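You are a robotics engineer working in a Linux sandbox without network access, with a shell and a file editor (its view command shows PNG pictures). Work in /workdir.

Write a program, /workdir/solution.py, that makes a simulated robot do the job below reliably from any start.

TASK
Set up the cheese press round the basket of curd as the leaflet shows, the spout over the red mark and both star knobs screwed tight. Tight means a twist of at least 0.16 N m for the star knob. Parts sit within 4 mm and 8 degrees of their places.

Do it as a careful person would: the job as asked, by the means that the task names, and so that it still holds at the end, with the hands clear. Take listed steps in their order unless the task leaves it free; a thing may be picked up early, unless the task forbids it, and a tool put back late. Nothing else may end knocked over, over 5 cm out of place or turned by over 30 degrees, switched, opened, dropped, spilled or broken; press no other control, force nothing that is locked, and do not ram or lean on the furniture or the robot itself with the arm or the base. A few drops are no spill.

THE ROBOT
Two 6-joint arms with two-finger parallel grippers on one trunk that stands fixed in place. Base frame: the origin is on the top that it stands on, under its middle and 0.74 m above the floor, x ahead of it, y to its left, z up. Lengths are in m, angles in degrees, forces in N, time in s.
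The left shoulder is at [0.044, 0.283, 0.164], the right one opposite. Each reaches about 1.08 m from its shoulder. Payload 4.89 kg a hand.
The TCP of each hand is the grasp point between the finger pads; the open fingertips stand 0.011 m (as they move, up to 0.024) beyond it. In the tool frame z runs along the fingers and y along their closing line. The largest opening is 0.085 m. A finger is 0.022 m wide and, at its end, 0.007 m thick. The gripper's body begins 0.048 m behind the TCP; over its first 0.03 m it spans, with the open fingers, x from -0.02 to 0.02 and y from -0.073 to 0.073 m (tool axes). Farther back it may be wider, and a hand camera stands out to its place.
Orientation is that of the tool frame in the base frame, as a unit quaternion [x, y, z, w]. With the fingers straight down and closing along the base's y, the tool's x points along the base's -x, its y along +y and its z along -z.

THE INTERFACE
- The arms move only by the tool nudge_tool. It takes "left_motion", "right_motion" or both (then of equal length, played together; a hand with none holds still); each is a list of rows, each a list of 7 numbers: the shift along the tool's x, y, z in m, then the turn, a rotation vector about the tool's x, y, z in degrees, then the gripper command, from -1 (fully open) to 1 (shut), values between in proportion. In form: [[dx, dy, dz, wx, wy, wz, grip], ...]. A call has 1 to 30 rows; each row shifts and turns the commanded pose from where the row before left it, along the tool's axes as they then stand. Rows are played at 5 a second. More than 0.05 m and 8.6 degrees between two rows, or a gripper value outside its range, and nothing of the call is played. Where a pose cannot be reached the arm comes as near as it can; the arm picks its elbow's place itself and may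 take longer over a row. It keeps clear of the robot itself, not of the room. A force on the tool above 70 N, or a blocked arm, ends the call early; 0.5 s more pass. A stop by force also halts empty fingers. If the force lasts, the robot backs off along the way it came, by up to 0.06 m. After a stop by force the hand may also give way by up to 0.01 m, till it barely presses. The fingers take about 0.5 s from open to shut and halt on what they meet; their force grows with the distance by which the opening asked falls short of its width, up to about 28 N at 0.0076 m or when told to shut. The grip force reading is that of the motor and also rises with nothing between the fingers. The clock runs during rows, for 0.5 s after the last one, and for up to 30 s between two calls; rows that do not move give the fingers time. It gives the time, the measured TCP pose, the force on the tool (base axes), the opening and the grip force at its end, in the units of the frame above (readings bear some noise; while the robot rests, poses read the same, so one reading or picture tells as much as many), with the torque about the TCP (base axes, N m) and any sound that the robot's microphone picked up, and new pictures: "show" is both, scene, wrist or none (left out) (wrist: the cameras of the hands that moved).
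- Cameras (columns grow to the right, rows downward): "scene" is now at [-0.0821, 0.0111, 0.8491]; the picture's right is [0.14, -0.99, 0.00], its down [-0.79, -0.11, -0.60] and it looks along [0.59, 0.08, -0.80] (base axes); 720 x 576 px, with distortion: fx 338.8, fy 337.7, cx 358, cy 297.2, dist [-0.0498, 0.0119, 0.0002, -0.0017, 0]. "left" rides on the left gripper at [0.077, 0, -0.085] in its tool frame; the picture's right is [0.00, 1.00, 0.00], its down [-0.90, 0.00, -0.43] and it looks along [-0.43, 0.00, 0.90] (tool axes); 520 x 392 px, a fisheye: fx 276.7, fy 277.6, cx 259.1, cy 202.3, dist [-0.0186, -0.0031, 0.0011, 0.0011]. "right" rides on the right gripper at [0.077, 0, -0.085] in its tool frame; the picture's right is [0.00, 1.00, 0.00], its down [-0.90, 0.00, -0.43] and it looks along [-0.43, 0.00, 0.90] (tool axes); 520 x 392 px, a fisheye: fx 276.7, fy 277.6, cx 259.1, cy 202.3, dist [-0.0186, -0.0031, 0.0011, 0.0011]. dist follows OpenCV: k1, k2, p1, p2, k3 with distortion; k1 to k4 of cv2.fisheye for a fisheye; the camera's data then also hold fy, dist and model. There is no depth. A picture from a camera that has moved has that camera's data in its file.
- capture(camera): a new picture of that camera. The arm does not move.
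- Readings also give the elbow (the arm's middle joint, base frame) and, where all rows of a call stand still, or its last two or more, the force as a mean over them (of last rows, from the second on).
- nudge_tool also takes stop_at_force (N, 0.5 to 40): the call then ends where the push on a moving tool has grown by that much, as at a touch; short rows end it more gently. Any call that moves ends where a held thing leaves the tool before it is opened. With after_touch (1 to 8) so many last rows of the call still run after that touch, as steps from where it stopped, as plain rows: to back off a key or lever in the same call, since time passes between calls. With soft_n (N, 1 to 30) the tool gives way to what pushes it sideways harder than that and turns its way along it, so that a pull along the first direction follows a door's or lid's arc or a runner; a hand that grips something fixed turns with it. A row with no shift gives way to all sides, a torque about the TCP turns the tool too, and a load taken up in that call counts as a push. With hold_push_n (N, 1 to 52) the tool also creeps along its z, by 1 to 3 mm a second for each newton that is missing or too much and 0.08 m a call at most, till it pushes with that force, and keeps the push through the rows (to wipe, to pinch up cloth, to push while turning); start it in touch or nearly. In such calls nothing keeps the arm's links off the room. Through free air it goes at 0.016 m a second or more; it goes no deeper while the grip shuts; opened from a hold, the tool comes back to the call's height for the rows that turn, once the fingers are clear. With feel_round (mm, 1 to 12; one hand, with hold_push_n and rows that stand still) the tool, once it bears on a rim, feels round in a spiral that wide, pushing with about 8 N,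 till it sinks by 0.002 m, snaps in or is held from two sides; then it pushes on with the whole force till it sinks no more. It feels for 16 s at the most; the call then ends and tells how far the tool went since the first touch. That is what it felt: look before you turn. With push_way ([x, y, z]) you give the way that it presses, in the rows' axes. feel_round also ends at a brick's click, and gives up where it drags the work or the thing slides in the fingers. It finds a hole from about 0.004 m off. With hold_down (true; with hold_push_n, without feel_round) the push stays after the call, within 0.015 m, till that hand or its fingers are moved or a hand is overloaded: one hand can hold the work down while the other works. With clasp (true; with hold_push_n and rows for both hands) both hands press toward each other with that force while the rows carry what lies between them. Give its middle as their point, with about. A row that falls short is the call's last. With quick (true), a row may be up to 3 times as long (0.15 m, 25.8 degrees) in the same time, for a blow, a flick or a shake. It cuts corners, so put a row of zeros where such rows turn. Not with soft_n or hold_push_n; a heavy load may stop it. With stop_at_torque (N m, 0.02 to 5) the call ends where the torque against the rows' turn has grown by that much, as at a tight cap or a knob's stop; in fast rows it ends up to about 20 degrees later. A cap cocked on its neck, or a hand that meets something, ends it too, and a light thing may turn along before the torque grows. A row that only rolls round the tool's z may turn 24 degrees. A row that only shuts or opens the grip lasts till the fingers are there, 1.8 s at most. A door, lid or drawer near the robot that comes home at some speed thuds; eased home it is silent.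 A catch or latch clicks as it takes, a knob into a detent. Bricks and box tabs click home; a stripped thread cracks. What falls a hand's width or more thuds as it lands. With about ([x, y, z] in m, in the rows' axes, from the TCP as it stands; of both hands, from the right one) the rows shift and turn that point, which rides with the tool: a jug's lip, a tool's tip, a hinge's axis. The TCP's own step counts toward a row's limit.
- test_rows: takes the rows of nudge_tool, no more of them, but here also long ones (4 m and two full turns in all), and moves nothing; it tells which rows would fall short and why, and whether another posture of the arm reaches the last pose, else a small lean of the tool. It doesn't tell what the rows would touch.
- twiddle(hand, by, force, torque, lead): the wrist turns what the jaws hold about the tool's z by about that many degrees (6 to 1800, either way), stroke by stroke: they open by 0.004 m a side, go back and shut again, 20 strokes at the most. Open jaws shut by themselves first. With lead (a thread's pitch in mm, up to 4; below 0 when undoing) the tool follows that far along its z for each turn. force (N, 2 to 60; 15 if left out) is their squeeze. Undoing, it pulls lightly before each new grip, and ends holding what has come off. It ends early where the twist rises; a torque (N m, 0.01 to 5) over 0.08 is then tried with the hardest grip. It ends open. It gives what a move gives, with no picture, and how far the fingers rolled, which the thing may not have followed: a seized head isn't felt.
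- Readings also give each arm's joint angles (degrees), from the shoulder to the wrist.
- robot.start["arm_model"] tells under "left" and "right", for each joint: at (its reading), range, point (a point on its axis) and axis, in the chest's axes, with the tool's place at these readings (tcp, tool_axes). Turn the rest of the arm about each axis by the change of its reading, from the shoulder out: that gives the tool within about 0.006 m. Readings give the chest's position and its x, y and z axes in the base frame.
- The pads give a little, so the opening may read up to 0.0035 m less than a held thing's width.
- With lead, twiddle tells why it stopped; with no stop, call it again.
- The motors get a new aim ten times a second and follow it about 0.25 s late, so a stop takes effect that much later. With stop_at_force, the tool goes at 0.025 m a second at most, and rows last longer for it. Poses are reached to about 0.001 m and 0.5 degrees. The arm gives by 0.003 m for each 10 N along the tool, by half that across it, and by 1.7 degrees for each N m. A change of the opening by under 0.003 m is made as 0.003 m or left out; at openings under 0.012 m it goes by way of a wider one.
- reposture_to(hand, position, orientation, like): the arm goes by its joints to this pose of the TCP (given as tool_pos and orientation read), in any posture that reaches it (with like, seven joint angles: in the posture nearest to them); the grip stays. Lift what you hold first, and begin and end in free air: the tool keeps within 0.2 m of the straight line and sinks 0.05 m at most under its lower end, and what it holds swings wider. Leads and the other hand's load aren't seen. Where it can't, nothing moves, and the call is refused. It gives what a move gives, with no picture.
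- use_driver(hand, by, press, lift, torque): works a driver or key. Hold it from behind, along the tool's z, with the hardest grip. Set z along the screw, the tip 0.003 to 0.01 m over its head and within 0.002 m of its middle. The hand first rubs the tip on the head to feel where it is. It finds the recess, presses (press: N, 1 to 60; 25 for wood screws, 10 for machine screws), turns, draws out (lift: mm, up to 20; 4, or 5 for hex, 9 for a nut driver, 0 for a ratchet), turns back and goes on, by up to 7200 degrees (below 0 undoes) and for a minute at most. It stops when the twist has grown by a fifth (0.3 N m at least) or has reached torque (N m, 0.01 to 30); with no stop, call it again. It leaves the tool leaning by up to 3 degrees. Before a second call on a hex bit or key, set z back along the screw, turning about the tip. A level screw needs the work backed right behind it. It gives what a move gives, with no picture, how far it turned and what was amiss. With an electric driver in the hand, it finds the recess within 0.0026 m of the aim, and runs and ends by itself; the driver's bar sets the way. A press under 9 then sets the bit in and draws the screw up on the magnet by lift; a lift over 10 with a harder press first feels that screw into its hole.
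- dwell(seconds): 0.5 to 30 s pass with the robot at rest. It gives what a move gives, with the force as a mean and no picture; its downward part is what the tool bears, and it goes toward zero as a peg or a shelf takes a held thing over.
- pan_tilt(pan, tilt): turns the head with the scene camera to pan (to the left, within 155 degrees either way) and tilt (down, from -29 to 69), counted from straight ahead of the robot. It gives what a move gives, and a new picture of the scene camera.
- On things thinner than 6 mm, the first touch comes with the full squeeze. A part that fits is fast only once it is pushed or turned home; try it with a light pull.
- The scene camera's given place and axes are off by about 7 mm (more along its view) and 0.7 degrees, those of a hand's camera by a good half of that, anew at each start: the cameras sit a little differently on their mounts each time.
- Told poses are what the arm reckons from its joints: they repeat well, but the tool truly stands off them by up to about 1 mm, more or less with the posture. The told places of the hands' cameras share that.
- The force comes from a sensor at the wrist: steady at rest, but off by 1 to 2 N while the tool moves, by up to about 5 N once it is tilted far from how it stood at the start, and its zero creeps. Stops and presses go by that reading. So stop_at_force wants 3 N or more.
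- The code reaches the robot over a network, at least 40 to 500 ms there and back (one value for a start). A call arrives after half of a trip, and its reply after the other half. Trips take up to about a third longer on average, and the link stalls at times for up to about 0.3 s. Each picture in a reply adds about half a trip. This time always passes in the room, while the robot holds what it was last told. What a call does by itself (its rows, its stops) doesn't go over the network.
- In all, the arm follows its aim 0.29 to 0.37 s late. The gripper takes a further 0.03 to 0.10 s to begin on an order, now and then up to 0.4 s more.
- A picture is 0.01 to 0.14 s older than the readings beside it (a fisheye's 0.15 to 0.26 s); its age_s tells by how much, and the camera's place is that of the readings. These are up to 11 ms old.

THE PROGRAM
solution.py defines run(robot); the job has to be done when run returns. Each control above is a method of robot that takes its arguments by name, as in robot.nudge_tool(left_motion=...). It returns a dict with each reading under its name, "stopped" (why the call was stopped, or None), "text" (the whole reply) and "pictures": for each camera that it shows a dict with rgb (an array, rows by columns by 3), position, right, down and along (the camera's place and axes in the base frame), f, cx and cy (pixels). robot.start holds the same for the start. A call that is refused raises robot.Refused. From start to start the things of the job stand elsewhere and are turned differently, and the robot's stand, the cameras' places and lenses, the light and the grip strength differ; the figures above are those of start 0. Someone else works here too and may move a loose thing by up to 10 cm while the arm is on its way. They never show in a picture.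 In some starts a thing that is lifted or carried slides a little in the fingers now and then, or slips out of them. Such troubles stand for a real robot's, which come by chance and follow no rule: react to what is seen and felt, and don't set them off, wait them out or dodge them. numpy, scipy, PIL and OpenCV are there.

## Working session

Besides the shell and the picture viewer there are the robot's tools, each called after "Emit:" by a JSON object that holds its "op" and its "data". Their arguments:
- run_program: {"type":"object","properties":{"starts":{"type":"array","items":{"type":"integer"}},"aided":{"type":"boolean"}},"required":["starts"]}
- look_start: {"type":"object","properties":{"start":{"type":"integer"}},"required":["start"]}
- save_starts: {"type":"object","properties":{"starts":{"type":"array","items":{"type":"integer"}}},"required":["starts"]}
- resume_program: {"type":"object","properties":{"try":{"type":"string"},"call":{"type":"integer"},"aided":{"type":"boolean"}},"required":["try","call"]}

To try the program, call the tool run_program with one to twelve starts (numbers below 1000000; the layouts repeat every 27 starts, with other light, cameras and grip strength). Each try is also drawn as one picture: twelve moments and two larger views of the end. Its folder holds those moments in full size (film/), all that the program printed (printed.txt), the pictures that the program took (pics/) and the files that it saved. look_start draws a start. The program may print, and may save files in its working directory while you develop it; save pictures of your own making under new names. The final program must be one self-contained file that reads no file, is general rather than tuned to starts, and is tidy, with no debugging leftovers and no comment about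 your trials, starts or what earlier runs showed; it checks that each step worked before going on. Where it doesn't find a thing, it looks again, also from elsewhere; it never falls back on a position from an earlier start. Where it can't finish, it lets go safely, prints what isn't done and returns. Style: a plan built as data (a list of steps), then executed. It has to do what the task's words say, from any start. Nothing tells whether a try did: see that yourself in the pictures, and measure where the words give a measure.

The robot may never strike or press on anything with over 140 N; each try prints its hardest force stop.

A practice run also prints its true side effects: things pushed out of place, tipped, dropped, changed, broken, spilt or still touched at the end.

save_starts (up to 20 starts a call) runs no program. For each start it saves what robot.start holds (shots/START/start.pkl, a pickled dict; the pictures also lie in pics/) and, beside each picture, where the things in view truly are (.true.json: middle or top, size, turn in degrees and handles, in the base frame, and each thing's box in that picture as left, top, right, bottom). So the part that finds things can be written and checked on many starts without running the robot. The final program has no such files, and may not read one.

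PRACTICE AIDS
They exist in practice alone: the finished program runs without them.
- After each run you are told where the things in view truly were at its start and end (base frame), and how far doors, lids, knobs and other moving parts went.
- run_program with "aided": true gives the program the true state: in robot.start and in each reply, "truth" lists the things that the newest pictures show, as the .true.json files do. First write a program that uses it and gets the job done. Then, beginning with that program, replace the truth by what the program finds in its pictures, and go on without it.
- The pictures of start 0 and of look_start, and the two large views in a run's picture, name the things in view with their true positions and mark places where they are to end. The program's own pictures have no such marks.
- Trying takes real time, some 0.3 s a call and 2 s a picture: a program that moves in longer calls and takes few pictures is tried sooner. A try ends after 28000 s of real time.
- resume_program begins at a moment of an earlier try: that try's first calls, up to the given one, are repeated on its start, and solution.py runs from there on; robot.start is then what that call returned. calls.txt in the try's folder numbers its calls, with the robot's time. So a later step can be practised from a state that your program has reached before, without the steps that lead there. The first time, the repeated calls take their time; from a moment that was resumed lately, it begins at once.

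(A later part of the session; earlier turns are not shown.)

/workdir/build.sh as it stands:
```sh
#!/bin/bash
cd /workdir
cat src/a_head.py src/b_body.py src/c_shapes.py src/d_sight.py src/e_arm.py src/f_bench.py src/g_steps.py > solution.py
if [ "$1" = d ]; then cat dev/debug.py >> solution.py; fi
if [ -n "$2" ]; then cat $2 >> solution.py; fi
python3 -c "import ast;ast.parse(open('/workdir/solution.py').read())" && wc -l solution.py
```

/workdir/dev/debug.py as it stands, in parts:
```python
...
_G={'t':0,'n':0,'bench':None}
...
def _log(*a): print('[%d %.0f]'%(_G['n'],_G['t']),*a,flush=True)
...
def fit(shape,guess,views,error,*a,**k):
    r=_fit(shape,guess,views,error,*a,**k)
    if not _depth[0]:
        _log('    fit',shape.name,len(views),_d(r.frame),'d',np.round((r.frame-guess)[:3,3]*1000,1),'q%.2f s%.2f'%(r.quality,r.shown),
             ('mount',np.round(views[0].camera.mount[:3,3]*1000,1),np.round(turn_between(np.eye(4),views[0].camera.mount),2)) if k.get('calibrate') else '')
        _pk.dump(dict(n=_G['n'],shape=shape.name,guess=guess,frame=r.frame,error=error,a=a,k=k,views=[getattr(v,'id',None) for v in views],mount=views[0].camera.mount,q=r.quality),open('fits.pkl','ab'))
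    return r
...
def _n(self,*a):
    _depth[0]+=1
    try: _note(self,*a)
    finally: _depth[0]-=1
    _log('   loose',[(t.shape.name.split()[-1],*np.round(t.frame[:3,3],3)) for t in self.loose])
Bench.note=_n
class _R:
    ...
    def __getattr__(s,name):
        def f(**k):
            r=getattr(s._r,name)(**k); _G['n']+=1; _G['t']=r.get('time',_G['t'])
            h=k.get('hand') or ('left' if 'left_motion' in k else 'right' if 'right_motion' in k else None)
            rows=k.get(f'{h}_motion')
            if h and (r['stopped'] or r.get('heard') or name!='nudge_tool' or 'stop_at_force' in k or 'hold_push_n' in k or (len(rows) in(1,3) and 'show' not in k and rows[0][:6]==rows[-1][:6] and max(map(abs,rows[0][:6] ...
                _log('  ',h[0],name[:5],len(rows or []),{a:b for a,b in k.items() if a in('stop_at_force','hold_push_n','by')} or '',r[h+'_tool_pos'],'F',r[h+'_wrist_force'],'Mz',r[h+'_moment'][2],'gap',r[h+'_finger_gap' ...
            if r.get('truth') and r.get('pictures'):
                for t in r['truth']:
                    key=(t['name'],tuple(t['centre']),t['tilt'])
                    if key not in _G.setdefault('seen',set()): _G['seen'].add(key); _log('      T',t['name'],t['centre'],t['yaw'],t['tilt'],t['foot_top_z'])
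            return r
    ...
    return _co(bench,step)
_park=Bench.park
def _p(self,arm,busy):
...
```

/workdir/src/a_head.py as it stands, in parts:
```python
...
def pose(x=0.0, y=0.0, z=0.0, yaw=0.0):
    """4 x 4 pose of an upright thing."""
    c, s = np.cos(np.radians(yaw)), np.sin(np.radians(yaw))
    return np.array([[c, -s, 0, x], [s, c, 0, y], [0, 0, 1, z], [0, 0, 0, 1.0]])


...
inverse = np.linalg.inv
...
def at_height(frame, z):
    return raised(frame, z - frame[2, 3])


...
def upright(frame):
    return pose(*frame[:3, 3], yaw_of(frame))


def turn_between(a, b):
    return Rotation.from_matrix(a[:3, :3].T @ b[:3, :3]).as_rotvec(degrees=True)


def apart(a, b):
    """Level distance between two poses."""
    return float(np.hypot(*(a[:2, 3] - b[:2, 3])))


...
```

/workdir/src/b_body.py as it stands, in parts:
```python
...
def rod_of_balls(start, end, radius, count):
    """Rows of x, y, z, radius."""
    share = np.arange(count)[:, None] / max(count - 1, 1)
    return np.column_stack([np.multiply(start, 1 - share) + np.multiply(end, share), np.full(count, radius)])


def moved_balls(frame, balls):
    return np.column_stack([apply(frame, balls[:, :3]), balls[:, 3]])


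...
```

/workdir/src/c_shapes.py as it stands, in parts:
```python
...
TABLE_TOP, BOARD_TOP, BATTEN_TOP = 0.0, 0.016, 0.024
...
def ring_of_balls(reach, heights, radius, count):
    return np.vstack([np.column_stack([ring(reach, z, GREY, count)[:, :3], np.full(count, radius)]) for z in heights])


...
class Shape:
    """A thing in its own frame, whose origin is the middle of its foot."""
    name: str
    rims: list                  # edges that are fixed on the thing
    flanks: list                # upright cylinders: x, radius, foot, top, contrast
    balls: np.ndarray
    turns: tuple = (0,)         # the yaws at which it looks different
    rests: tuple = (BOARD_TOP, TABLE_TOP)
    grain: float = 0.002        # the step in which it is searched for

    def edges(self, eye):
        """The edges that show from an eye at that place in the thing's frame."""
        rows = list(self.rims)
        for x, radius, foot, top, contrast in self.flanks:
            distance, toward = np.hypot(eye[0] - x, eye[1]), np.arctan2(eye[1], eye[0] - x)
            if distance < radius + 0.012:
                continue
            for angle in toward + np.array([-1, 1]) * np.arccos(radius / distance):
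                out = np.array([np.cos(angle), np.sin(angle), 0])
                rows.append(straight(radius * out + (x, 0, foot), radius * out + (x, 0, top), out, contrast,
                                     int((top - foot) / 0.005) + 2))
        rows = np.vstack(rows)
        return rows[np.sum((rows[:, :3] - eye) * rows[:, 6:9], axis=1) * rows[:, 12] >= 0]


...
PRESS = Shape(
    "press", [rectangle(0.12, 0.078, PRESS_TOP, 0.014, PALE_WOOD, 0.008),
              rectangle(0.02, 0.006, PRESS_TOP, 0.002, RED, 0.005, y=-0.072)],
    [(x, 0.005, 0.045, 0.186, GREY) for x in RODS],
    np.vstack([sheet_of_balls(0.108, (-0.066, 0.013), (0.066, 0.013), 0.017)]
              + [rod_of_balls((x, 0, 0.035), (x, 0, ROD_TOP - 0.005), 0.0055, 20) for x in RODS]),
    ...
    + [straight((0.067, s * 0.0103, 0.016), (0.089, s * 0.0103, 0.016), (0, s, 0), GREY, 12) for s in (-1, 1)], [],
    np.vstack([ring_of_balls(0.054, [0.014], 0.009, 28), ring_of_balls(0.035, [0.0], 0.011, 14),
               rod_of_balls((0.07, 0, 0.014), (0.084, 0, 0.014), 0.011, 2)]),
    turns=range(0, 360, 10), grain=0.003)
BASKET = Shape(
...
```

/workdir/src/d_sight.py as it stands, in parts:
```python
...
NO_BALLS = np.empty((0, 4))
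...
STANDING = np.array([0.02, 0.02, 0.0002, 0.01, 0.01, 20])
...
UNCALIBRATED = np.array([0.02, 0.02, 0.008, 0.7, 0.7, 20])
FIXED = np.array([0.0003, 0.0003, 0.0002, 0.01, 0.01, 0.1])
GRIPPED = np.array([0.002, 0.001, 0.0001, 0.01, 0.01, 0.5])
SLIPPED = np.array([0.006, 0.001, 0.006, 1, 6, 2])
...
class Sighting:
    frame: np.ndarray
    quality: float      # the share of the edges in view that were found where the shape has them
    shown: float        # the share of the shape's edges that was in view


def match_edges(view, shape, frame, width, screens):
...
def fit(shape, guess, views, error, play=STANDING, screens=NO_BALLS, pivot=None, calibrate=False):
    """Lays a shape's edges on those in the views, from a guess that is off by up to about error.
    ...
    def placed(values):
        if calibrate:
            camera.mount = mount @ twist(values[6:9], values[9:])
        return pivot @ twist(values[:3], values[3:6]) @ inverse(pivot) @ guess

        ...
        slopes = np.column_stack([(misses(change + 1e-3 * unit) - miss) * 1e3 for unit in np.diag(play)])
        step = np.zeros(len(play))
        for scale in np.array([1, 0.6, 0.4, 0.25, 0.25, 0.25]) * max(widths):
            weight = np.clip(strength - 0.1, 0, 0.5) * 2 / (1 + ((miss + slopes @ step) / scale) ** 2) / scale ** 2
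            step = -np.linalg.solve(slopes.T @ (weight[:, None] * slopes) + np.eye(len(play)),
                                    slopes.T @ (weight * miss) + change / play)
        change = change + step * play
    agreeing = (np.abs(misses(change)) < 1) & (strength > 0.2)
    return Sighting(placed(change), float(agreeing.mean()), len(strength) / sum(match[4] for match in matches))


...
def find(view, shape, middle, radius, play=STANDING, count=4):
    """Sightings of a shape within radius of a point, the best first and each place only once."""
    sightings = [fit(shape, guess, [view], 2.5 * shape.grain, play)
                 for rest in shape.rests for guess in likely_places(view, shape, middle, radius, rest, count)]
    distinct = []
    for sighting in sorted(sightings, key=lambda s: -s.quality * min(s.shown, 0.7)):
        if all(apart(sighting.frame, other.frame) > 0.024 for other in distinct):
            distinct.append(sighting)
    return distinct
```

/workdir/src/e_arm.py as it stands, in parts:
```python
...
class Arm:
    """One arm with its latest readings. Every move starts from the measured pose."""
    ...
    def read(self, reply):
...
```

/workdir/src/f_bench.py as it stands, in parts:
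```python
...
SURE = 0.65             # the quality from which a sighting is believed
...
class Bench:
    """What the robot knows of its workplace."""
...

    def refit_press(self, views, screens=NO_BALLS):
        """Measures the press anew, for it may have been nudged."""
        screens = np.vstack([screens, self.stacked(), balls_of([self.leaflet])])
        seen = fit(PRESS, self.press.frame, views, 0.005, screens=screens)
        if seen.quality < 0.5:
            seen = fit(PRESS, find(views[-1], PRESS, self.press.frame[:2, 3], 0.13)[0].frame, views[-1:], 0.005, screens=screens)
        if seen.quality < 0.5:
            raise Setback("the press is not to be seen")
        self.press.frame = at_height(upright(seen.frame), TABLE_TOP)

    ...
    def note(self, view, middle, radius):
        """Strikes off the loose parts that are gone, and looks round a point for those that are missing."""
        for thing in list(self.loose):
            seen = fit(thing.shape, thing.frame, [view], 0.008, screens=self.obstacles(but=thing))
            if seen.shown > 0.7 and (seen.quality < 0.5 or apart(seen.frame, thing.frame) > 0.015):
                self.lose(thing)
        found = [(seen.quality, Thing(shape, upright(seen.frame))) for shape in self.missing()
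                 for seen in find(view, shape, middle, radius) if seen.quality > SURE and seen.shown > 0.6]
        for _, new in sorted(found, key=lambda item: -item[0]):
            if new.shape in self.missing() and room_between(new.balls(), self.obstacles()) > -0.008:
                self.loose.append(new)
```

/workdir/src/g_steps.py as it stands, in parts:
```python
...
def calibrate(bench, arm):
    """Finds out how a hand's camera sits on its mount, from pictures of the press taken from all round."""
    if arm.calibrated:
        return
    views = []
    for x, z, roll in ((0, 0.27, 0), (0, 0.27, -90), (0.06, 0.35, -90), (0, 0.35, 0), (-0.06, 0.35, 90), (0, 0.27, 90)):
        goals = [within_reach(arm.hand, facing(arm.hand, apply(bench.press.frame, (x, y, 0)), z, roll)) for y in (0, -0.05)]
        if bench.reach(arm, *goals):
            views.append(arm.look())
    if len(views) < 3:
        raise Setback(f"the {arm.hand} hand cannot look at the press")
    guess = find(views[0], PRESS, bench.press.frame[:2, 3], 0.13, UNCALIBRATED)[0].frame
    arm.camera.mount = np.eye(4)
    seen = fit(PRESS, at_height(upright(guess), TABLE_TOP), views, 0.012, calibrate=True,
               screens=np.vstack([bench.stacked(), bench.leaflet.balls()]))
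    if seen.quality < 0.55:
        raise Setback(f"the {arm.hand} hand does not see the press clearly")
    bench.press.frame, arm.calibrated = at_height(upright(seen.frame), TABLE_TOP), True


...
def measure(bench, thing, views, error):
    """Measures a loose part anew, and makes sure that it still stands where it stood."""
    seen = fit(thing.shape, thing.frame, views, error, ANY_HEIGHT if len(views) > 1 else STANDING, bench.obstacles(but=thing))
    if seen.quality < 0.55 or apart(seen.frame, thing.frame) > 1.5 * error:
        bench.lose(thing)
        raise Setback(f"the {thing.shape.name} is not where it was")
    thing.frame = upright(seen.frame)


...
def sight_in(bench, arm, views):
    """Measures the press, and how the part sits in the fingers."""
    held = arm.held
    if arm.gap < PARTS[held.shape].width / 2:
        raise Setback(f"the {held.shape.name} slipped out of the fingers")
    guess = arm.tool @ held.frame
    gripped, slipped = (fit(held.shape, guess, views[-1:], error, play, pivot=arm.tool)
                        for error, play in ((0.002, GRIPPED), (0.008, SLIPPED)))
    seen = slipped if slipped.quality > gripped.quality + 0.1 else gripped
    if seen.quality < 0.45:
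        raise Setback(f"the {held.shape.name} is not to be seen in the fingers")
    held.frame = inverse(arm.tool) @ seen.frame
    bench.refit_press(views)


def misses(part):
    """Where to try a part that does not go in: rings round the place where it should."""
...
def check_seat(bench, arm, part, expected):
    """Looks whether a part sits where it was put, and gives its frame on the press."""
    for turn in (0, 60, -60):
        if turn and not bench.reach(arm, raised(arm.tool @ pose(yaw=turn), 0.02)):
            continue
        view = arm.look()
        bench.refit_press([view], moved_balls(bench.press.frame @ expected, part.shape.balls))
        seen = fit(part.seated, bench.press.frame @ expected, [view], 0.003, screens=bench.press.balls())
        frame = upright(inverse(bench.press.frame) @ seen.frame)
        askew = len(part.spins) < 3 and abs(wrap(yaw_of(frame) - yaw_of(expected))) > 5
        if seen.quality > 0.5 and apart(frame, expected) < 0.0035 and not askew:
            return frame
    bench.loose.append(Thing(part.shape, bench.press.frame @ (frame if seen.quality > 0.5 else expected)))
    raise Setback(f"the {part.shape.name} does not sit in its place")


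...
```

View /workdir/m.png

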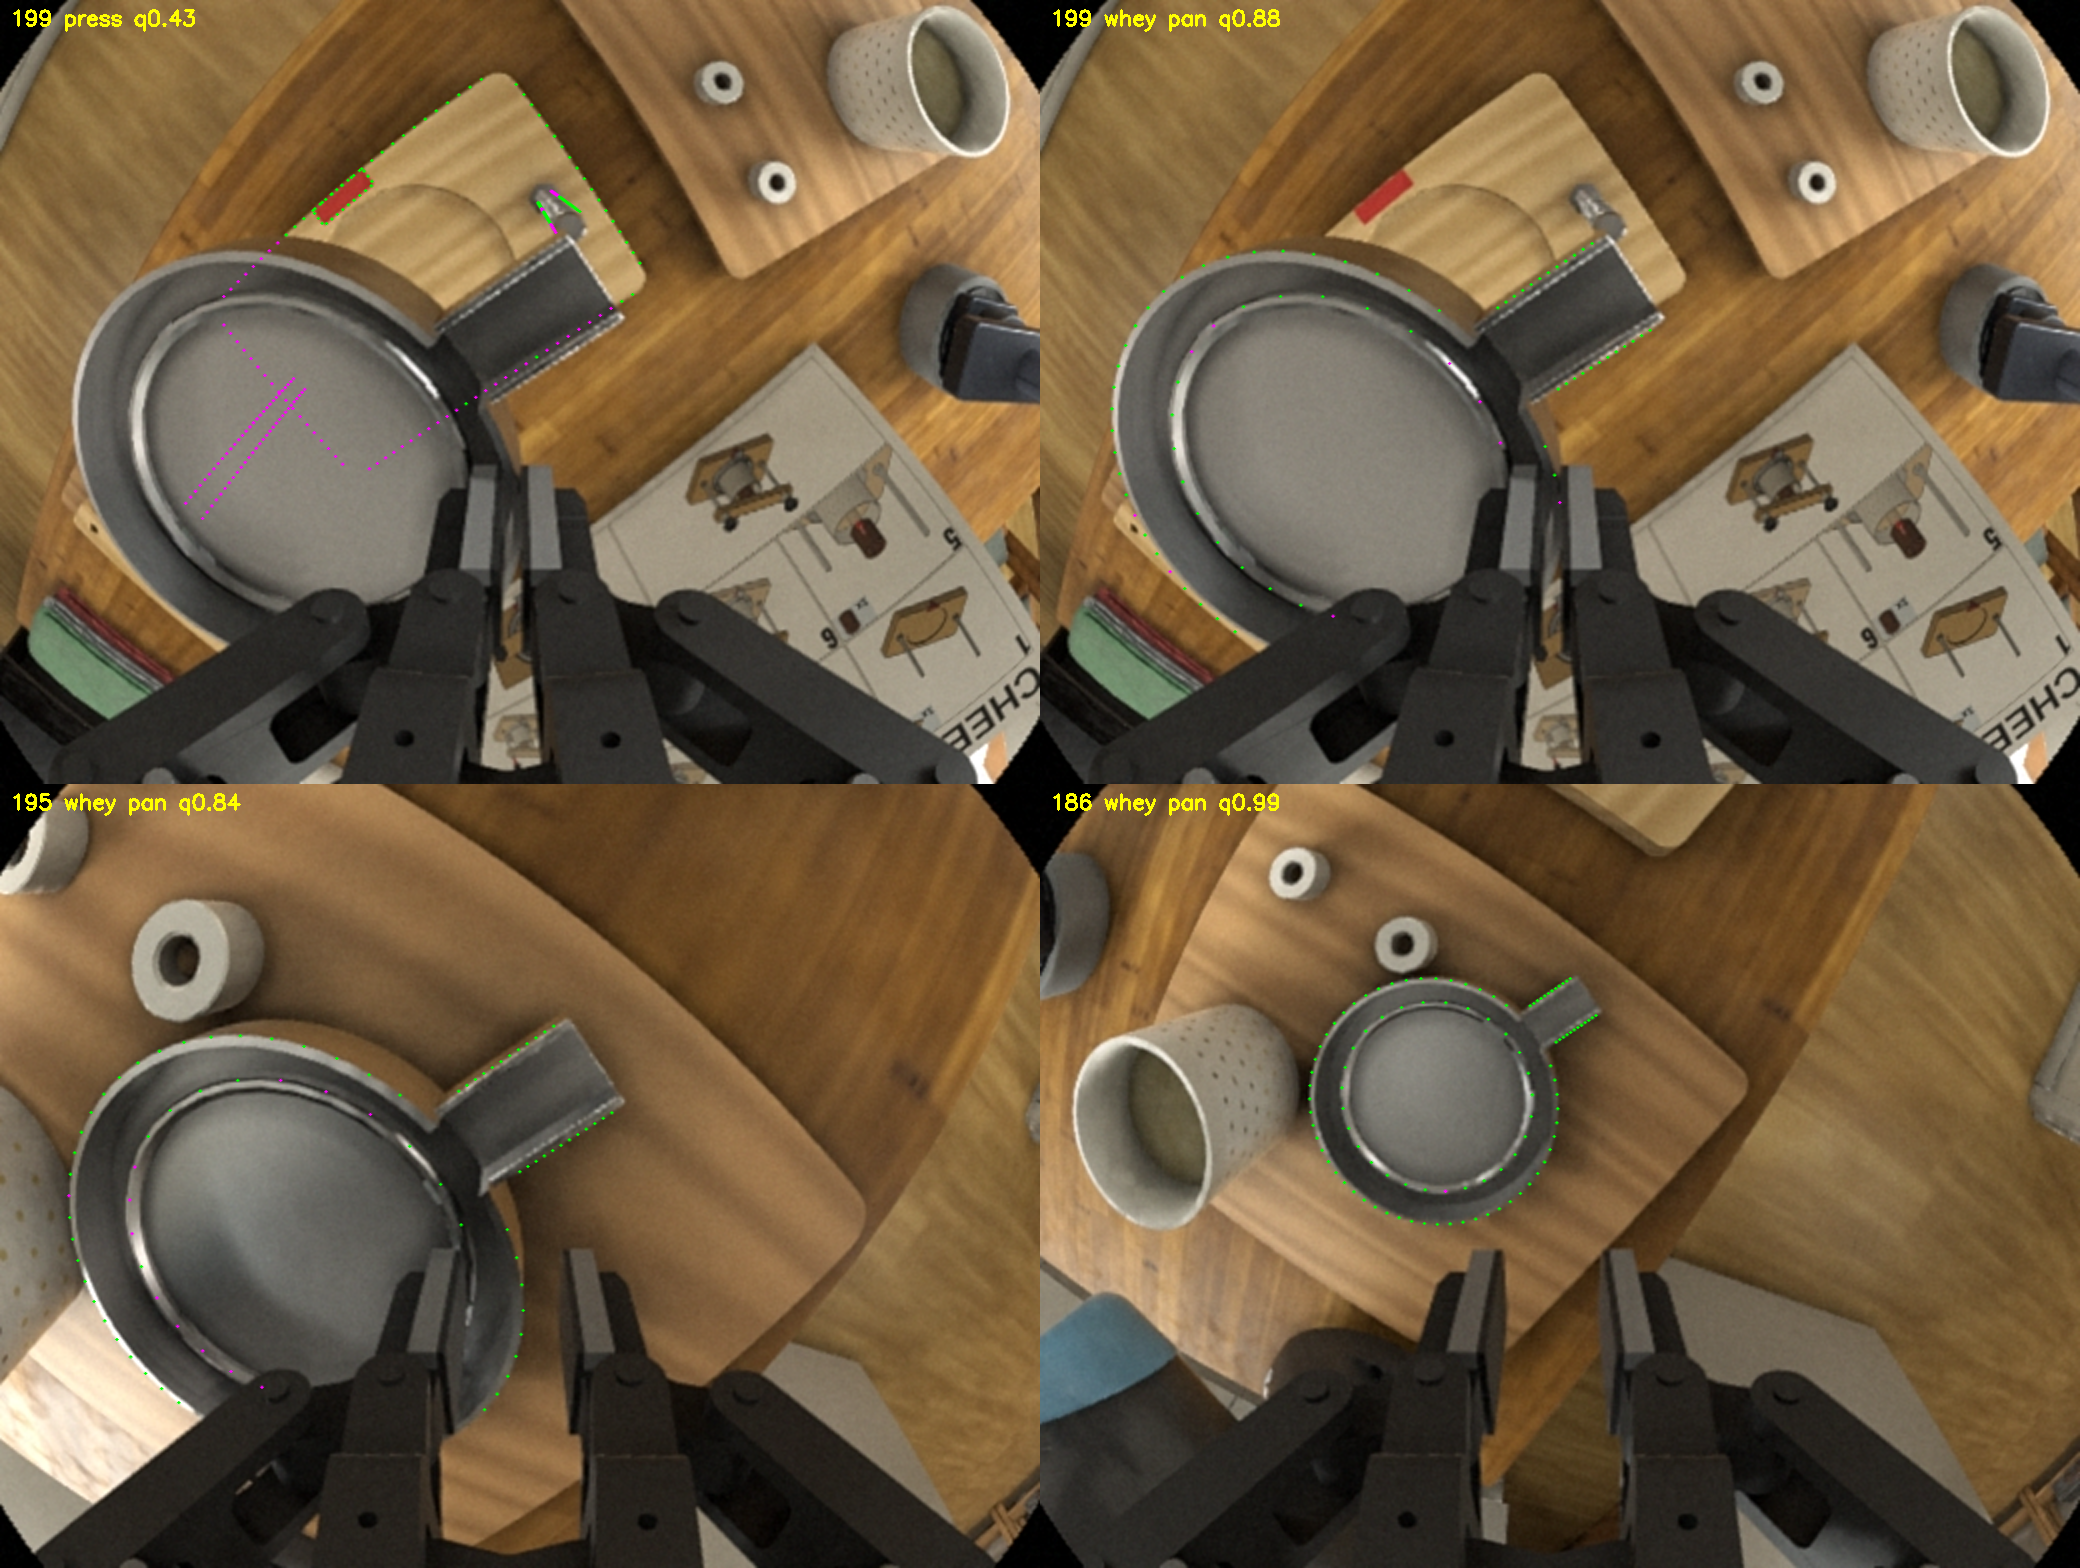

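```bash
cd /workdir; sed -n 30,46p runs/019_start1/calls.txt | cut -c1-400; cat dev/e7.py dev/e9.py; head -40 runs/009_start19/printed.txt | cut -c1-200
```

```text
30 74.9 s nudge_tool
31 81.5 s nudge_tool
32 82.6 s nudge_tool
33 84.5 s nudge_tool
34 85.6 s nudge_tool
35 86.9 s nudge_tool
36 88.0 s nudge_tool
37 89.1 s nudge_tool
38 90.2 s nudge_tool
39 91.3 s nudge_tool
40 94.0 s nudge_tool
41 95.1 s nudge_tool
42 96.6 s nudge_tool
43 98.7 s nudge_tool
44 105.3 s nudge_tool
45 106.4 s nudge_tool
46 113.3 s nudge_tool
def run(robot):
    st={'r':robot.start}
    a=Arm(robot,'left',st)
    def trial(dx,dy,dyaw,tag=''):
        a.z(.225); a.go(pose(*B,0,BY)@tool(dx/1000,dy/1000,.24,dyaw)); a.z(.221); ok=a.touch(.208,f=4,step=.001)
        p=inverse(pose(*B,0,BY))@a.pose
        r=st['r']; print(tag,(dx,dy,dyaw),'IN' if ok else 'rest',(p[:3,3]*1000).round(1),round(yaw_of(p@DOWN),2),r['left_wrist_force'],r['left_moment'],tr(shot(a,str((dx,dy,dyaw))),'bar'))
        return ok
    for d in (0,1,2,3,-1,-2,-3): trial(d,0,0)
    for d in (1,2,3,-1,-2,-3): trial(0,d,0)
    for d in (.5,1,1.5,-.5,-1,-1.5): trial(0,0,d)
def run(robot):
    st={'r':robot.start}
    a=L=Arm(robot,'left',st); R=Arm(robot,'right',st)
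    P=pose(*B,0,BY)
    def near(r,n): return [t for t in tr(r,n) if t[0][2]>.1]
    def trial(a,n,sg,dx,dy,z0,z1):
        a.z(z0+.003); a.go(P@tool(sg*.095+dx/1000,dy/1000,z0+.02,-BY)); a.z(z0); ok=a.touch(z1,f=4,step=.001)
        p=inverse(P@pose(sg*.095))@a.pose
        r=st['r']; print((dx,dy),'IN' if ok else 'rest',(p[:3,3]*1000).round(1).tolist(),r[a.hand+'_wrist_force'],r[a.hand+'_moment'],near(shot(a,str((dx,dy))),n))
        return ok
    c=(.4450,.3085)
    a.go(tool(*c,.075,35)); a.touch(.046); a.jaw(0); a.info('knob grip'); a.z(.1,step=.02); print(tr(shot(a,'up'),'knob')); a.z(.27)
    T=lambda dx,dy:trial(a,'knob',1,dx,dy,.227,.205)
    for d in (3,2,1,0,-1,-2,-3): T(d,0)
    for d in (3,2,1,-1,-2,-3): T(0,d)
    T(0,0)
```

```bash
cd /workdir; python3 - <<'E'
def sub(p,*pairs):
    p='/workdir/'+p; s=open(p).read()
    for a,b in pairs:
        assert a in s,(p,a)
        s=s.replace(a,b)
    open(p,'w').write(s)
open('/workdir/dev/ed.py','w').write('''def sub(p,*pairs):
    p='/workdir/'+p; s=open(p).read()
    for a,b in pairs:
        assert a in s,(p,a)
        s=s.replace(a,b)
    open(p,'w').write(s)
def between(p,a,b,new):
    p='/workdir/'+p; s=open(p).read(); i=s.index(a); j=s.index(b,i) if b else len(s)
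    open(p,'w').write(s[:i]+new+s[j:])
''')
sub('src/c_shapes.py',
("    grain: float = 0.002        # the step in which it is searched for\n","    grain: float = 0.002        # the step in which it is searched for\n    spout: float = np.inf       # the x beyond which its edges are a spout's\n"),
("ring_of_balls(0.035, [0.0], 0.011, 14),\n","ring_of_balls(0.036, [0.0], 0.011, 14),\n               ring_of_balls(0.015, [-0.004], 0.016, 5), "),
("5),                rod_of_balls((0.07","5), rod_of_balls((0.07"),
("    turns=range(0, 360, 10), grain=0.003)","    turns=range(0, 360, 10), grain=0.003, spout=0.065)"))
sub('src/d_sight.py',
("    shown: float        # the share of the shape's edges that was in view\n","    shown: float        # the share of the shape's edges that was in view\n    whole: bool = True  # whether its spout, if it has one, was found too\n"),
("    return Sighting(placed(change), float(agreeing.mean()), len(strength) / sum(match[4] for match in matches))",
"""    on_spout = np.concatenate([match[0][:, 0] for match in matches]) > shape.spout
    return Sighting(placed(change), float(agreeing.mean()), len(strength) / sum(match[4] for match in matches),
                    shape.spout == np.inf or np.sum(agreeing & on_spout) >= 11 * len(views))"""),
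("key=lambda s: -s.quality * min(s.shown, 0.7))","key=lambda s: -s.quality * min(s.shown, 0.7) - s.whole)"),
("GRIPPED = np.array([0.002, 0.001, 0.0001, 0.01, 0.01, 0.5])","GRIPPED = np.array([0.002, 0.001, 0.0001, 0.01, 0.01, 1])"))
sub('src/f_bench.py',
("""    def refit_press(self, views, screens=NO_BALLS):""","""    def seek_press(self, view, play=STANDING):
        \"\"\"The press near where it was, and turned much as it was: the pan may hide its mark.\"\"\"
        frame = at_height(upright(find(view, PRESS, self.press.frame[:2, 3], 0.13, play)[0].frame), TABLE_TOP)
        return frame @ pose(yaw=180 * (frame[:3, 0] @ self.press.frame[:3, 0] < 0))

    def refit_press(self, views, screens=NO_BALLS):"""),
("find(views[-1], PRESS, self.press.frame[:2, 3], 0.13)[0].frame, views[-1:]","self.seek_press(views[-1]), views[-1:]"),
("if seen.quality > SURE and seen.shown > 0.6]","if seen.quality > SURE and seen.shown > 0.6 and seen.whole]"),
("(seen.quality < 0.5 or apart(seen.frame, thing.frame) > 0.015)","(seen.quality < 0.5 or apart(seen.frame, thing.frame) > 0.015)"))
sub('src/g_steps.py',
("    guess = find(views[0], PRESS, bench.press.frame[:2, 3], 0.13, UNCALIBRATED)[0].frame\n",""),
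("fit(PRESS, at_height(upright(guess), TABLE_TOP), views,","fit(PRESS, bench.seek_press(views[0], UNCALIBRATED), views,"),
("    if seen.quality < 0.55 or apart(seen.frame, thing.frame) > 1.5 * error:","    if seen.quality < 0.6 or apart(seen.frame, thing.frame) > 1.5 * error or not (seen.whole or error < 0.01):"),
("    bench.refit_press(views)\n\n\ndef misses","    bench.refit_press(views)\n\n\ndef misses"),
("gripped.quality + 0.1","gripped.quality + 0.06"),
("if seen.quality > 0.5 and apart(frame, expected) < 0.0035 and not askew:","if seen.quality > 0.5 and seen.whole and apart(frame, expected) < 0.0035 and not askew:"),
("    held.frame = inverse(arm.tool) @ seen.frame\n","    held.frame = inverse(arm.tool) @ seen.frame\n    views[-1].screens = np.vstack([views[-1].screens, moved_balls(arm.tool, arm.load) + (0, 0, 0, 0.003)])\n"))
sub('dev/debug.py',
("_park=Bench.park","""_mv=Arm.move; _st=Arm.settle; _in=[0]
def _m(self,goal,*a):
    b=(self.tool-goal)[:3,3]*1000; _mv(self,goal,*a)
    if _in[0]: _log('      settle',np.round(b,1),'->',np.round((self.tool-goal)[:3,3]*1000,1),np.round(turn_between(goal,self.tool),2))
def _s(self,*a,**k):
    _in[0]=1
    try: _st(self,*a,**k)
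    finally: _in[0]=0
Arm.move=_m; Arm.settle=_s
_park=Bench.park"""),
("            rows=k.get(f'{h}_motion')\n","            rows=k.get(f'{h}_motion')\n            _pk.dump((_G['n'],name,k,{a:b for a,b in r.items() if a not in('pictures','truth')}),open('calls.pkl','ab'))\n"),
("[(t.shape.name.split()[-1],*np.round(t.frame[:3,3],3)) for t in self.loose]","' '.join('%s(%.0f,%.0f,%.0f)'%(t.shape.name.split()[-1],*t.frame[:3,3]*1000) for t in self.loose)"),
("(r['stopped'] or '')[:110].replace('the force on the tool changed by as much as was asked; the commanded pose now lies on the','TOUCH')","('TOUCH' if 'changed by as much' in (r['stopped'] or '') else r['stopped'] or '')"),
("'q%.2f s%.2f'%(r.quality,r.shown),","'q%.2f s%.2f'%(r.quality,r.shown),'' if r.whole else 'NOSPOUT',"))
E
grep -n "0.015, \[-0.004\]" src/c_shapes.py; ./build.sh d
```

```text
101:               ring_of_balls(0.015, [-0.004], 0.016, 5), rod_of_balls((0.07, 0, 0.014), (0.084, 0, 0.014), 0.011, 2)]),
1448 solution.py
```

Emit:
{"op": "run_program", "data": {"starts": [1,9,0], "aided": true}}

```text
start 1: the program ran to its end; ended at 316 s after 153 calls; force stops 0; side effects: none; picture: runs/020_start1/film.png
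truly, at the start (base frame, m): cheese press base middle [0.415, -0.006, 0.096], turned 36.0 degrees; whey pan middle [0.206, -0.283, 0.027], turned 124.0 degrees; curd basket middle [0.108, -0.168, 0.061], turned 34.0 degrees; pressing disc middle [0.642, 0.119, 0.039], turned 41.0 degrees; pressing block middle [0.576, 0.194, 0.041], turned 41.0 degrees; cross bar middle [0.684, 0.268, 0.034], turned 131.0 degrees; thrust collar middle [0.236, -0.142, 0.025], turned 34.0 degrees; thrust collar middle [0.196, -0.084, 0.025], turned 34.0 degrees; star knob middle [0.497, 0.238, 0.028], turned 41.0 degrees; star knob middle [0.55, 0.284, 0.028], turned 41.0 degrees; cheese press right board middle [0.627, 0.219, 0.012], turned 41.0 degrees; cheese press leaflet middle [0.213, 0.244, 0.133], turned 46.0 degrees
truly, at the end (base frame, m): cheese press base middle [0.415, -0.006, 0.096], turned 36.0 degrees; whey pan middle [0.424, -0.019, 0.038], turned 36.0 degrees; curd basket middle [0.415, -0.007, 0.076], turned 9.0 degrees; pressing disc middle [0.415, -0.007, 0.104], turned 16.0 degrees; pressing block middle [0.415, -0.006, 0.118], turned 47.0 degrees; cross bar middle [0.684, 0.268, 0.034], turned 131.0 degrees; thrust collar middle [0.236, -0.142, 0.025], turned 34.0 degrees; thrust collar middle [0.196, -0.084, 0.025], turned 34.0 degrees; star knob middle [0.497, 0.238, 0.028], turned 41.0 degrees; star knob middle [0.55, 0.284, 0.028], turned 41.0 degrees; cheese press right board middle [0.627, 0.219, 0.012], turned 41.0 degrees; folded green t-shirt middle [0.904, 0.466, 0.052], turned 45.0 degrees; folded red t-shirt middle [0.899, 0.474, 0.01], turned 44.0 degrees; folded grey t-shirt middle [0.903, 0.475, 0.031], turned 46.0 degrees; washing tub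 middle [0.704, 0.668, 0.03], turned 45.0 degrees; blue t-shirt middle [0.707, 0.682, 0.035], its own corners (two of the hem, then the upper outer ends) [[0.744, 0.684, 0.005], [0.694, 0.65, 0.005], [0.664, 0.596, 0.005], [0.707, 0.746, 0.005]], the middle of its top edge [0.689, 0.681, 0.062], 20% lying open
0063, 0.1457] F [-0.7, -1.5, 4.3] Mz 0.0 gap 0.0392   
[146 302]    r nudge 1  [0.4154, -0.0064, 0.1438] F [1.1, -0.7, 0.8] Mz -0.01 gap 0.0548   
[147 305] > check_seat right  (-0.0011,-0.0008,0.0930,y-30.0,t0.0)
[148 306]       T pressing block [0.415, -0.006, 0.118] 47.0 0 [0.093, 0.143]
[148 306]     fit press 1 (0.4149,-0.0061,-0.0001,y35.7,t0.0) d [ 0.1 -0.2 -0.1] q0.86 s0.94  
[148 306]     fit block's bore 1 (0.4137,-0.0071,0.0930,y5.8,t0.0) d [-0.8  0.3 -0. ] q1.00 s1.00  
[148 306] > carry_out cross bar over both rods
[148 306] > take right cross bar (0.6833,0.2681,0.0490,y131.1,t7.0) lean -7 spin 180 score 0.047
[149 307]    r nudge 1  [0.4153, -0.0065, 0.2349] F [0.0, -0.3, -0.5] Mz -0.03 gap 0.06   
[151 313]    loose collar(235,-142,16) collar(195,-84,16) knob(498,237,16) knob(550,283,16) bar(683,268,24)
[151 313]     fit cross bar 1 (0.6829,0.2685,0.0239,y131.1,t0.0) d [-0.4  0.4 -0.1] q1.00 s1.00  
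[153 316]       T washing tub [0.704, 0.668, 0.03] 45.0 0 [0.0, 0.06]
Traceback (most recent call last):
  File "solution.py", line 1446, in run
    try: _run(_R(robot))
         ~~~~^^^^^^^^^^^
  File "solution.py", line 1363, in run
    if (undone and not step.always) or not carry_out(bench, step):
                                           ~~~~~~~~~^^^^^^^^^^^^^
  File "solution.py", line 1429, in carry_out
    return _co(bench,step)
  File "solution.py", line 1421, in g
    return fn(*a,**k)
  File "solution.py", line 1352, in carry_out
    step.action(bench, *step.arguments)
    ~~~~~~~~~~~^^^^^^^^^^^^^^^^^^^^^^^^
  File "solution.py", line 1232, in put
    take(bench, way)
    ~~~~^^^^^^^^^^^^
  File "solution.py", line 1421, in g
    return fn(*a,**k)
  File "solution.py", line 1102, in take
    measure(bench, thing, views + [arm.look()], 0.006)
                                   ~~~~~~~~^^
  File "solution.py", line 652, in look
    self.rest(1, show="wrist")
    ~~~~~~~~~^^^^^^^^^^^^^^^^^
  File "solution.py", line 645, in rest
    return self.play([self.tool] * rows, **options)
           ~~~~~~~~~^^^^^^^^^^^^^^^^^^^^^^^^^^^^^^^
  File "solution.py", line 609, in play
    self.read(self.robot.nudge_tool(**{f"{self.hand}_motion": rows[first:first + 30]}, **options))
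              ~~~~~~~~~~~~~~~~~~~~~^^^^^^^^^^^^^^^^^^^^^^^^^^^^^^^^^^^^^^^^^^^^^^^^^^^^^^^^^^^^^^
  File "solution.py", line 1412, in f
    key=(t['name'],tuple(t['centre']),t['tilt'])
                                      ~^^^^^^^^
KeyError: 'tilt'
[153 316] real 351 cpu 12

start 9: the program ran to its end; ended at 479 s after 242 calls; force stops 0; side effects: none; picture: runs/020_start9/film.png
truly, at the start (base frame, m): cheese press base middle [0.343, -0.009, 0.096], turned 47.0 degrees; whey pan middle [0.204, -0.301, 0.027], turned 134.0 degrees; curd basket middle [0.108, -0.122, 0.061], turned 34.0 degrees; pressing disc middle [0.583, 0.08, 0.039], turned 48.0 degrees; pressing block middle [0.508, 0.147, 0.041], turned 48.0 degrees; cross bar middle [0.606, 0.234, 0.034], turned 138.0 degrees; thrust collar middle [0.211, -0.156, 0.025], turned 44.0 degrees; thrust collar middle [0.164, -0.105, 0.025], turned 44.0 degrees; star knob middle [0.425, 0.181, 0.028], turned 48.0 degrees; star knob middle [0.471, 0.233, 0.028], turned 48.0 degrees; cheese press right board middle [0.556, 0.178, 0.012], turned 48.0 degrees; cheese press leaflet middle [0.171, 0.223, 0.133], turned 43.0 degrees
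truly, at the end (base frame, m): cheese press base middle [0.343, -0.009, 0.096], turned 47.0 degrees; whey pan middle [0.354, -0.019, 0.038], turned 47.0 degrees; curd basket middle [0.342, -0.009, 0.076], turned 22.0 degrees; pressing disc middle [0.343, -0.009, 0.104], turned 34.0 degrees; pressing block middle [0.343, -0.009, 0.118], turned 63.0 degrees; cross bar middle [0.606, 0.234, 0.034], turned 138.0 degrees; thrust collar middle [0.211, -0.156, 0.025], turned 44.0 degrees; thrust collar middle [0.164, -0.105, 0.025], turned 44.0 degrees; star knob middle [0.425, 0.181, 0.028], turned 48.0 degrees; star knob middle [0.471, 0.233, 0.028], turned 48.0 degrees; cheese press right board middle [0.556, 0.178, 0.012], turned 48.0 degrees; folded green t-shirt middle [0.868, 0.431, 0.052], turned 45.0 degrees; folded red t-shirt middle [0.863, 0.439, 0.01], turned 44.0 degrees; folded grey t-shirt middle [0.868, 0.44, 0.031], turned 46.0 degrees; washing tub middle [0.668, 0.633, 0.03], turned 45.0 degrees; blue t-shirt middle [0.672, 0.647, 0.035], its own corners (two of the hem, then the upper outer ends) [[0.708, 0.649, 0.005], [0.659, 0.615, 0.005], [0.629, 0.561, 0.005], [0.671, 0.711, 0.005]], the middle of its top edge [0.654, 0.646, 0.062], 20% lying open
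ock [0.343, -0.009, 0.118] 63.0 0 [0.093, 0.143]
[237 468]     fit press 1 (0.3430,-0.0074,0.0001,y47.0,t0.0) d [0.  0.1 0.1] q0.88 s0.95  
[237 468]     fit block's bore 1 (0.3423,-0.0081,0.0930,y16.9,t0.0) d [-0.5 -0.8  0. ] q0.92 s1.00  
[237 468] > carry_out cross bar over both rods
[237 468] > take right cross bar (0.6057,0.2357,0.0490,y138.3,t0.0) lean 0 spin 180 score 0.054
[238 470]    r nudge 1  [0.3426, -0.0072, 0.2356] F [0.2, -0.4, 0.5] Mz -0.01 gap 0.0608   
[240 475]       T folded green t-shirt [0.868, 0.431, 0.052] 45.0 0 [0.042, 0.062]
[240 475]       T folded grey t-shirt [0.868, 0.44, 0.031] 46.0 0 [0.018, 0.043]
[240 475]       T folded red t-shirt [0.863, 0.439, 0.01] 44.0 0 [-0.002, 0.022]
[240 475]       T washing tub [0.668, 0.633, 0.03] 45.0 0 [0.0, 0.06]
[240 475]    loose collar(211,-156,16) collar(165,-104,16) bar(606,236,24) knob(471,234,16) knob(425,182,16)
[240 475]     fit cross bar 1 (0.6055,0.2357,0.0240,y138.4,t0.0) d [-0.2  0.  -0. ] q1.00 s1.00  
Traceback (most recent call last):
  File "solution.py", line 1446, in run
    try: _run(_R(robot))
         ~~~~^^^^^^^^^^^
  File "solution.py", line 1363, in run
    if (undone and not step.always) or not carry_out(bench, step):
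                                           ~~~~~~~~~^^^^^^^^^^^^^
  File "solution.py", line 1429, in carry_out
    return _co(bench,step)
  File "solution.py", line 1421, in g
    return fn(*a,**k)
  File "solution.py", line 1352, in carry_out
    step.action(bench, *step.arguments)
    ~~~~~~~~~~~^^^^^^^^^^^^^^^^^^^^^^^^
  File "solution.py", line 1232, in put
    take(bench, way)
    ~~~~^^^^^^^^^^^^
  File "solution.py", line 1421, in g
    return fn(*a,**k)
  File "solution.py", line 1102, in take
    measure(bench, thing, views + [arm.look()], 0.006)
                                   ~~~~~~~~^^
  File "solution.py", line 652, in look
    self.rest(1, show="wrist")
    ~~~~~~~~~^^^^^^^^^^^^^^^^^
  File "solution.py", line 645, in rest
    return self.play([self.tool] * rows, **options)
           ~~~~~~~~~^^^^^^^^^^^^^^^^^^^^^^^^^^^^^^^
  File "solution.py", line 609, in play
    self.read(self.robot.nudge_tool(**{f"{self.hand}_motion": rows[first:first + 30]}, **options))
              ~~~~~~~~~~~~~~~~~~~~~^^^^^^^^^^^^^^^^^^^^^^^^^^^^^^^^^^^^^^^^^^^^^^^^^^^^^^^^^^^^^^
  File "solution.py", line 1412, in f
    key=(t['name'],tuple(t['centre']),t['tilt'])
                                      ~^^^^^^^^
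KeyError: 'tilt'
[242 478] real 523 cpu 16

start 0: the program ran to its end; ended at 76 s after 24 calls; force stops 0; side effects: none; picture: runs/020_start0/film.png
truly, at the start (base frame, m): cheese press base middle [0.482, 0.093, 0.096], turned 92.0 degrees; whey pan middle [0.621, -0.223, 0.027], turned 179.0 degrees; curd basket middle [0.47, -0.235, 0.061], turned 89.0 degrees; pressing disc middle [0.631, 0.346, 0.039], turned 100.0 degrees; pressing block middle [0.533, 0.328, 0.041], turned 100.0 degrees; cross bar middle [0.525, 0.459, 0.034], turned -170.0 degrees; thrust collar middle [0.523, -0.116, 0.025], turned 89.0 degrees; thrust collar middle [0.453, -0.114, 0.025], turned 89.0 degrees; star knob middle [0.454, 0.284, 0.028], turned 100.0 degrees; star knob middle [0.442, 0.353, 0.028], turned 100.0 degrees; cheese press left board middle [0.551, -0.192, 0.014], turned 89.0 degrees; cheese press leaflet middle [0.202, 0.122, 0.133], turned 101.0 degrees; cheese press right board middle [0.538, 0.385, 0.012], turned 100.0 degrees
truly, at the end (base frame, m): cheese press base middle [0.482, 0.093, 0.096], turned 92.0 degrees; whey pan middle [0.621, -0.223, 0.027], turned 179.0 degrees; curd basket middle [0.47, -0.235, 0.061], turned 89.0 degrees; pressing disc middle [0.631, 0.346, 0.039], turned 100.0 degrees; pressing block middle [0.533, 0.328, 0.041], turned 100.0 degrees; cross bar middle [0.525, 0.459, 0.034], turned -170.0 degrees; thrust collar middle [0.523, -0.116, 0.025], turned 89.0 degrees; thrust collar middle [0.453, -0.114, 0.025], turned 89.0 degrees; star knob middle [0.454, 0.284, 0.028], turned 100.0 degrees; star knob middle [0.442, 0.353, 0.028], turned 100.0 degrees
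ar knob ['(0.2911,0.0337,0.0160,y-5.2,t0.0)q0.48 s1.00']
[16 33]    loose basket(472,-235,16) collar(525,-116,16) collar(457,-111,0) pan(622,-238,16)
[18 39]     find pressing disc ['(0.4653,-0.2339,0.0160,y-0.1,t0.0)q0.48 s1.00', '(0.6119,-0.2362,0.0160,y-0.1,t0.0)q0.46 s1.00']
[18 39]     find pressing block []
[18 39]     find cross bar ['(0.3505,-0.1166,0.0240,y90.0,t0.0)q0.53 s0.91']
[18 39]     find star knob ['(0.3358,-0.0746,0.0160,y2.9,t0.0)q0.46 s0.58']
[18 39]    loose basket(472,-235,16) collar(525,-116,16) collar(457,-111,0) pan(622,-238,16)
[20 47]     find pressing disc ['(0.6462,0.3512,0.0000,y-0.2,t0.0)q0.72 s0.75']
[20 47]     find pressing block ['(0.5334,0.3286,0.0159,y0.4,t0.0)q1.00 s1.00', '(0.4582,0.2877,0.0000,y-0.3,t0.0)q0.49 s1.00']
[20 47]     find cross bar ['(0.5263,0.4594,0.0240,y10.0,t0.0)q0.99 s1.00', '(0.5869,0.4702,0.0240,y10.0,t0.0)q0.49 s1.00']
[20 47]     find star knob ['(0.4428,0.3527,0.0160,y39.3,t0.0)q1.00 s1.00', '(0.4547,0.2844,0.0160,y39.6,t0.0)q1.00 s1.00']
[20 47]    loose basket(472,-235,16) collar(525,-116,16) collar(457,-111,0) pan(622,-238,16) block(533,329,16) knob(443,353,16) knob(455,284,16) bar(526,459,24) disc(646,351,0)
[20 47] > carry_out make room for the arms
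[20 47] > slide_leaflet (0.2356,-0.0347,0.0000,y100.8,t0.0)
[21 55]    r nudge 1  [0.4491, 0.3205, 0.2788] F [0.2, -0.4, -0.2] Mz 0.01 gap 0.0499   
make room for the arms: the right arm finds no clear way
[21 55] > slide_leaflet (0.2356,-0.0347,0.0000,y100.8,t0.0)
[22 62]    r nudge 1  [0.4491, 0.3205, 0.2787] F [0.6, -0.4, -0.2] Mz 0.01 gap 0.0499   
make room for the arms: the right arm finds no clear way
[22 62] > slide_leaflet (0.2356,-0.0347,0.0000,y100.8,t0.0)
[23 70]    r nudge 1  [0.4491, 0.3205, 0.2787] F [0.2, -0.2, -0.1] Mz 0.01 gap 0.0499   
make room for the arms: the right arm finds no clear way
[23 70] > carry_out leaflet back in its place
[23 70] > carry_out hands clear
[24 76]    parked right (0.3957,-0.2067,0.4483,y-167.5,t0.7) [ 12.4 -14.   87.2  73.6  89.5  -0.1]
Not done: make room for the arms; whey pan into the recess, its spout over the red mark; curd basket onto the pan; pressing disc into the basket; pressing block over the disc's peg; cross bar over both rods; first thrust collar onto its rod; second thrust collar onto its rod; first star knob onto its rod; second star knob onto its rod; first star knob screwed down; second star knob screwed down; first star knob tight; second star knob tight
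[24 76] real 89 cpu 26
```

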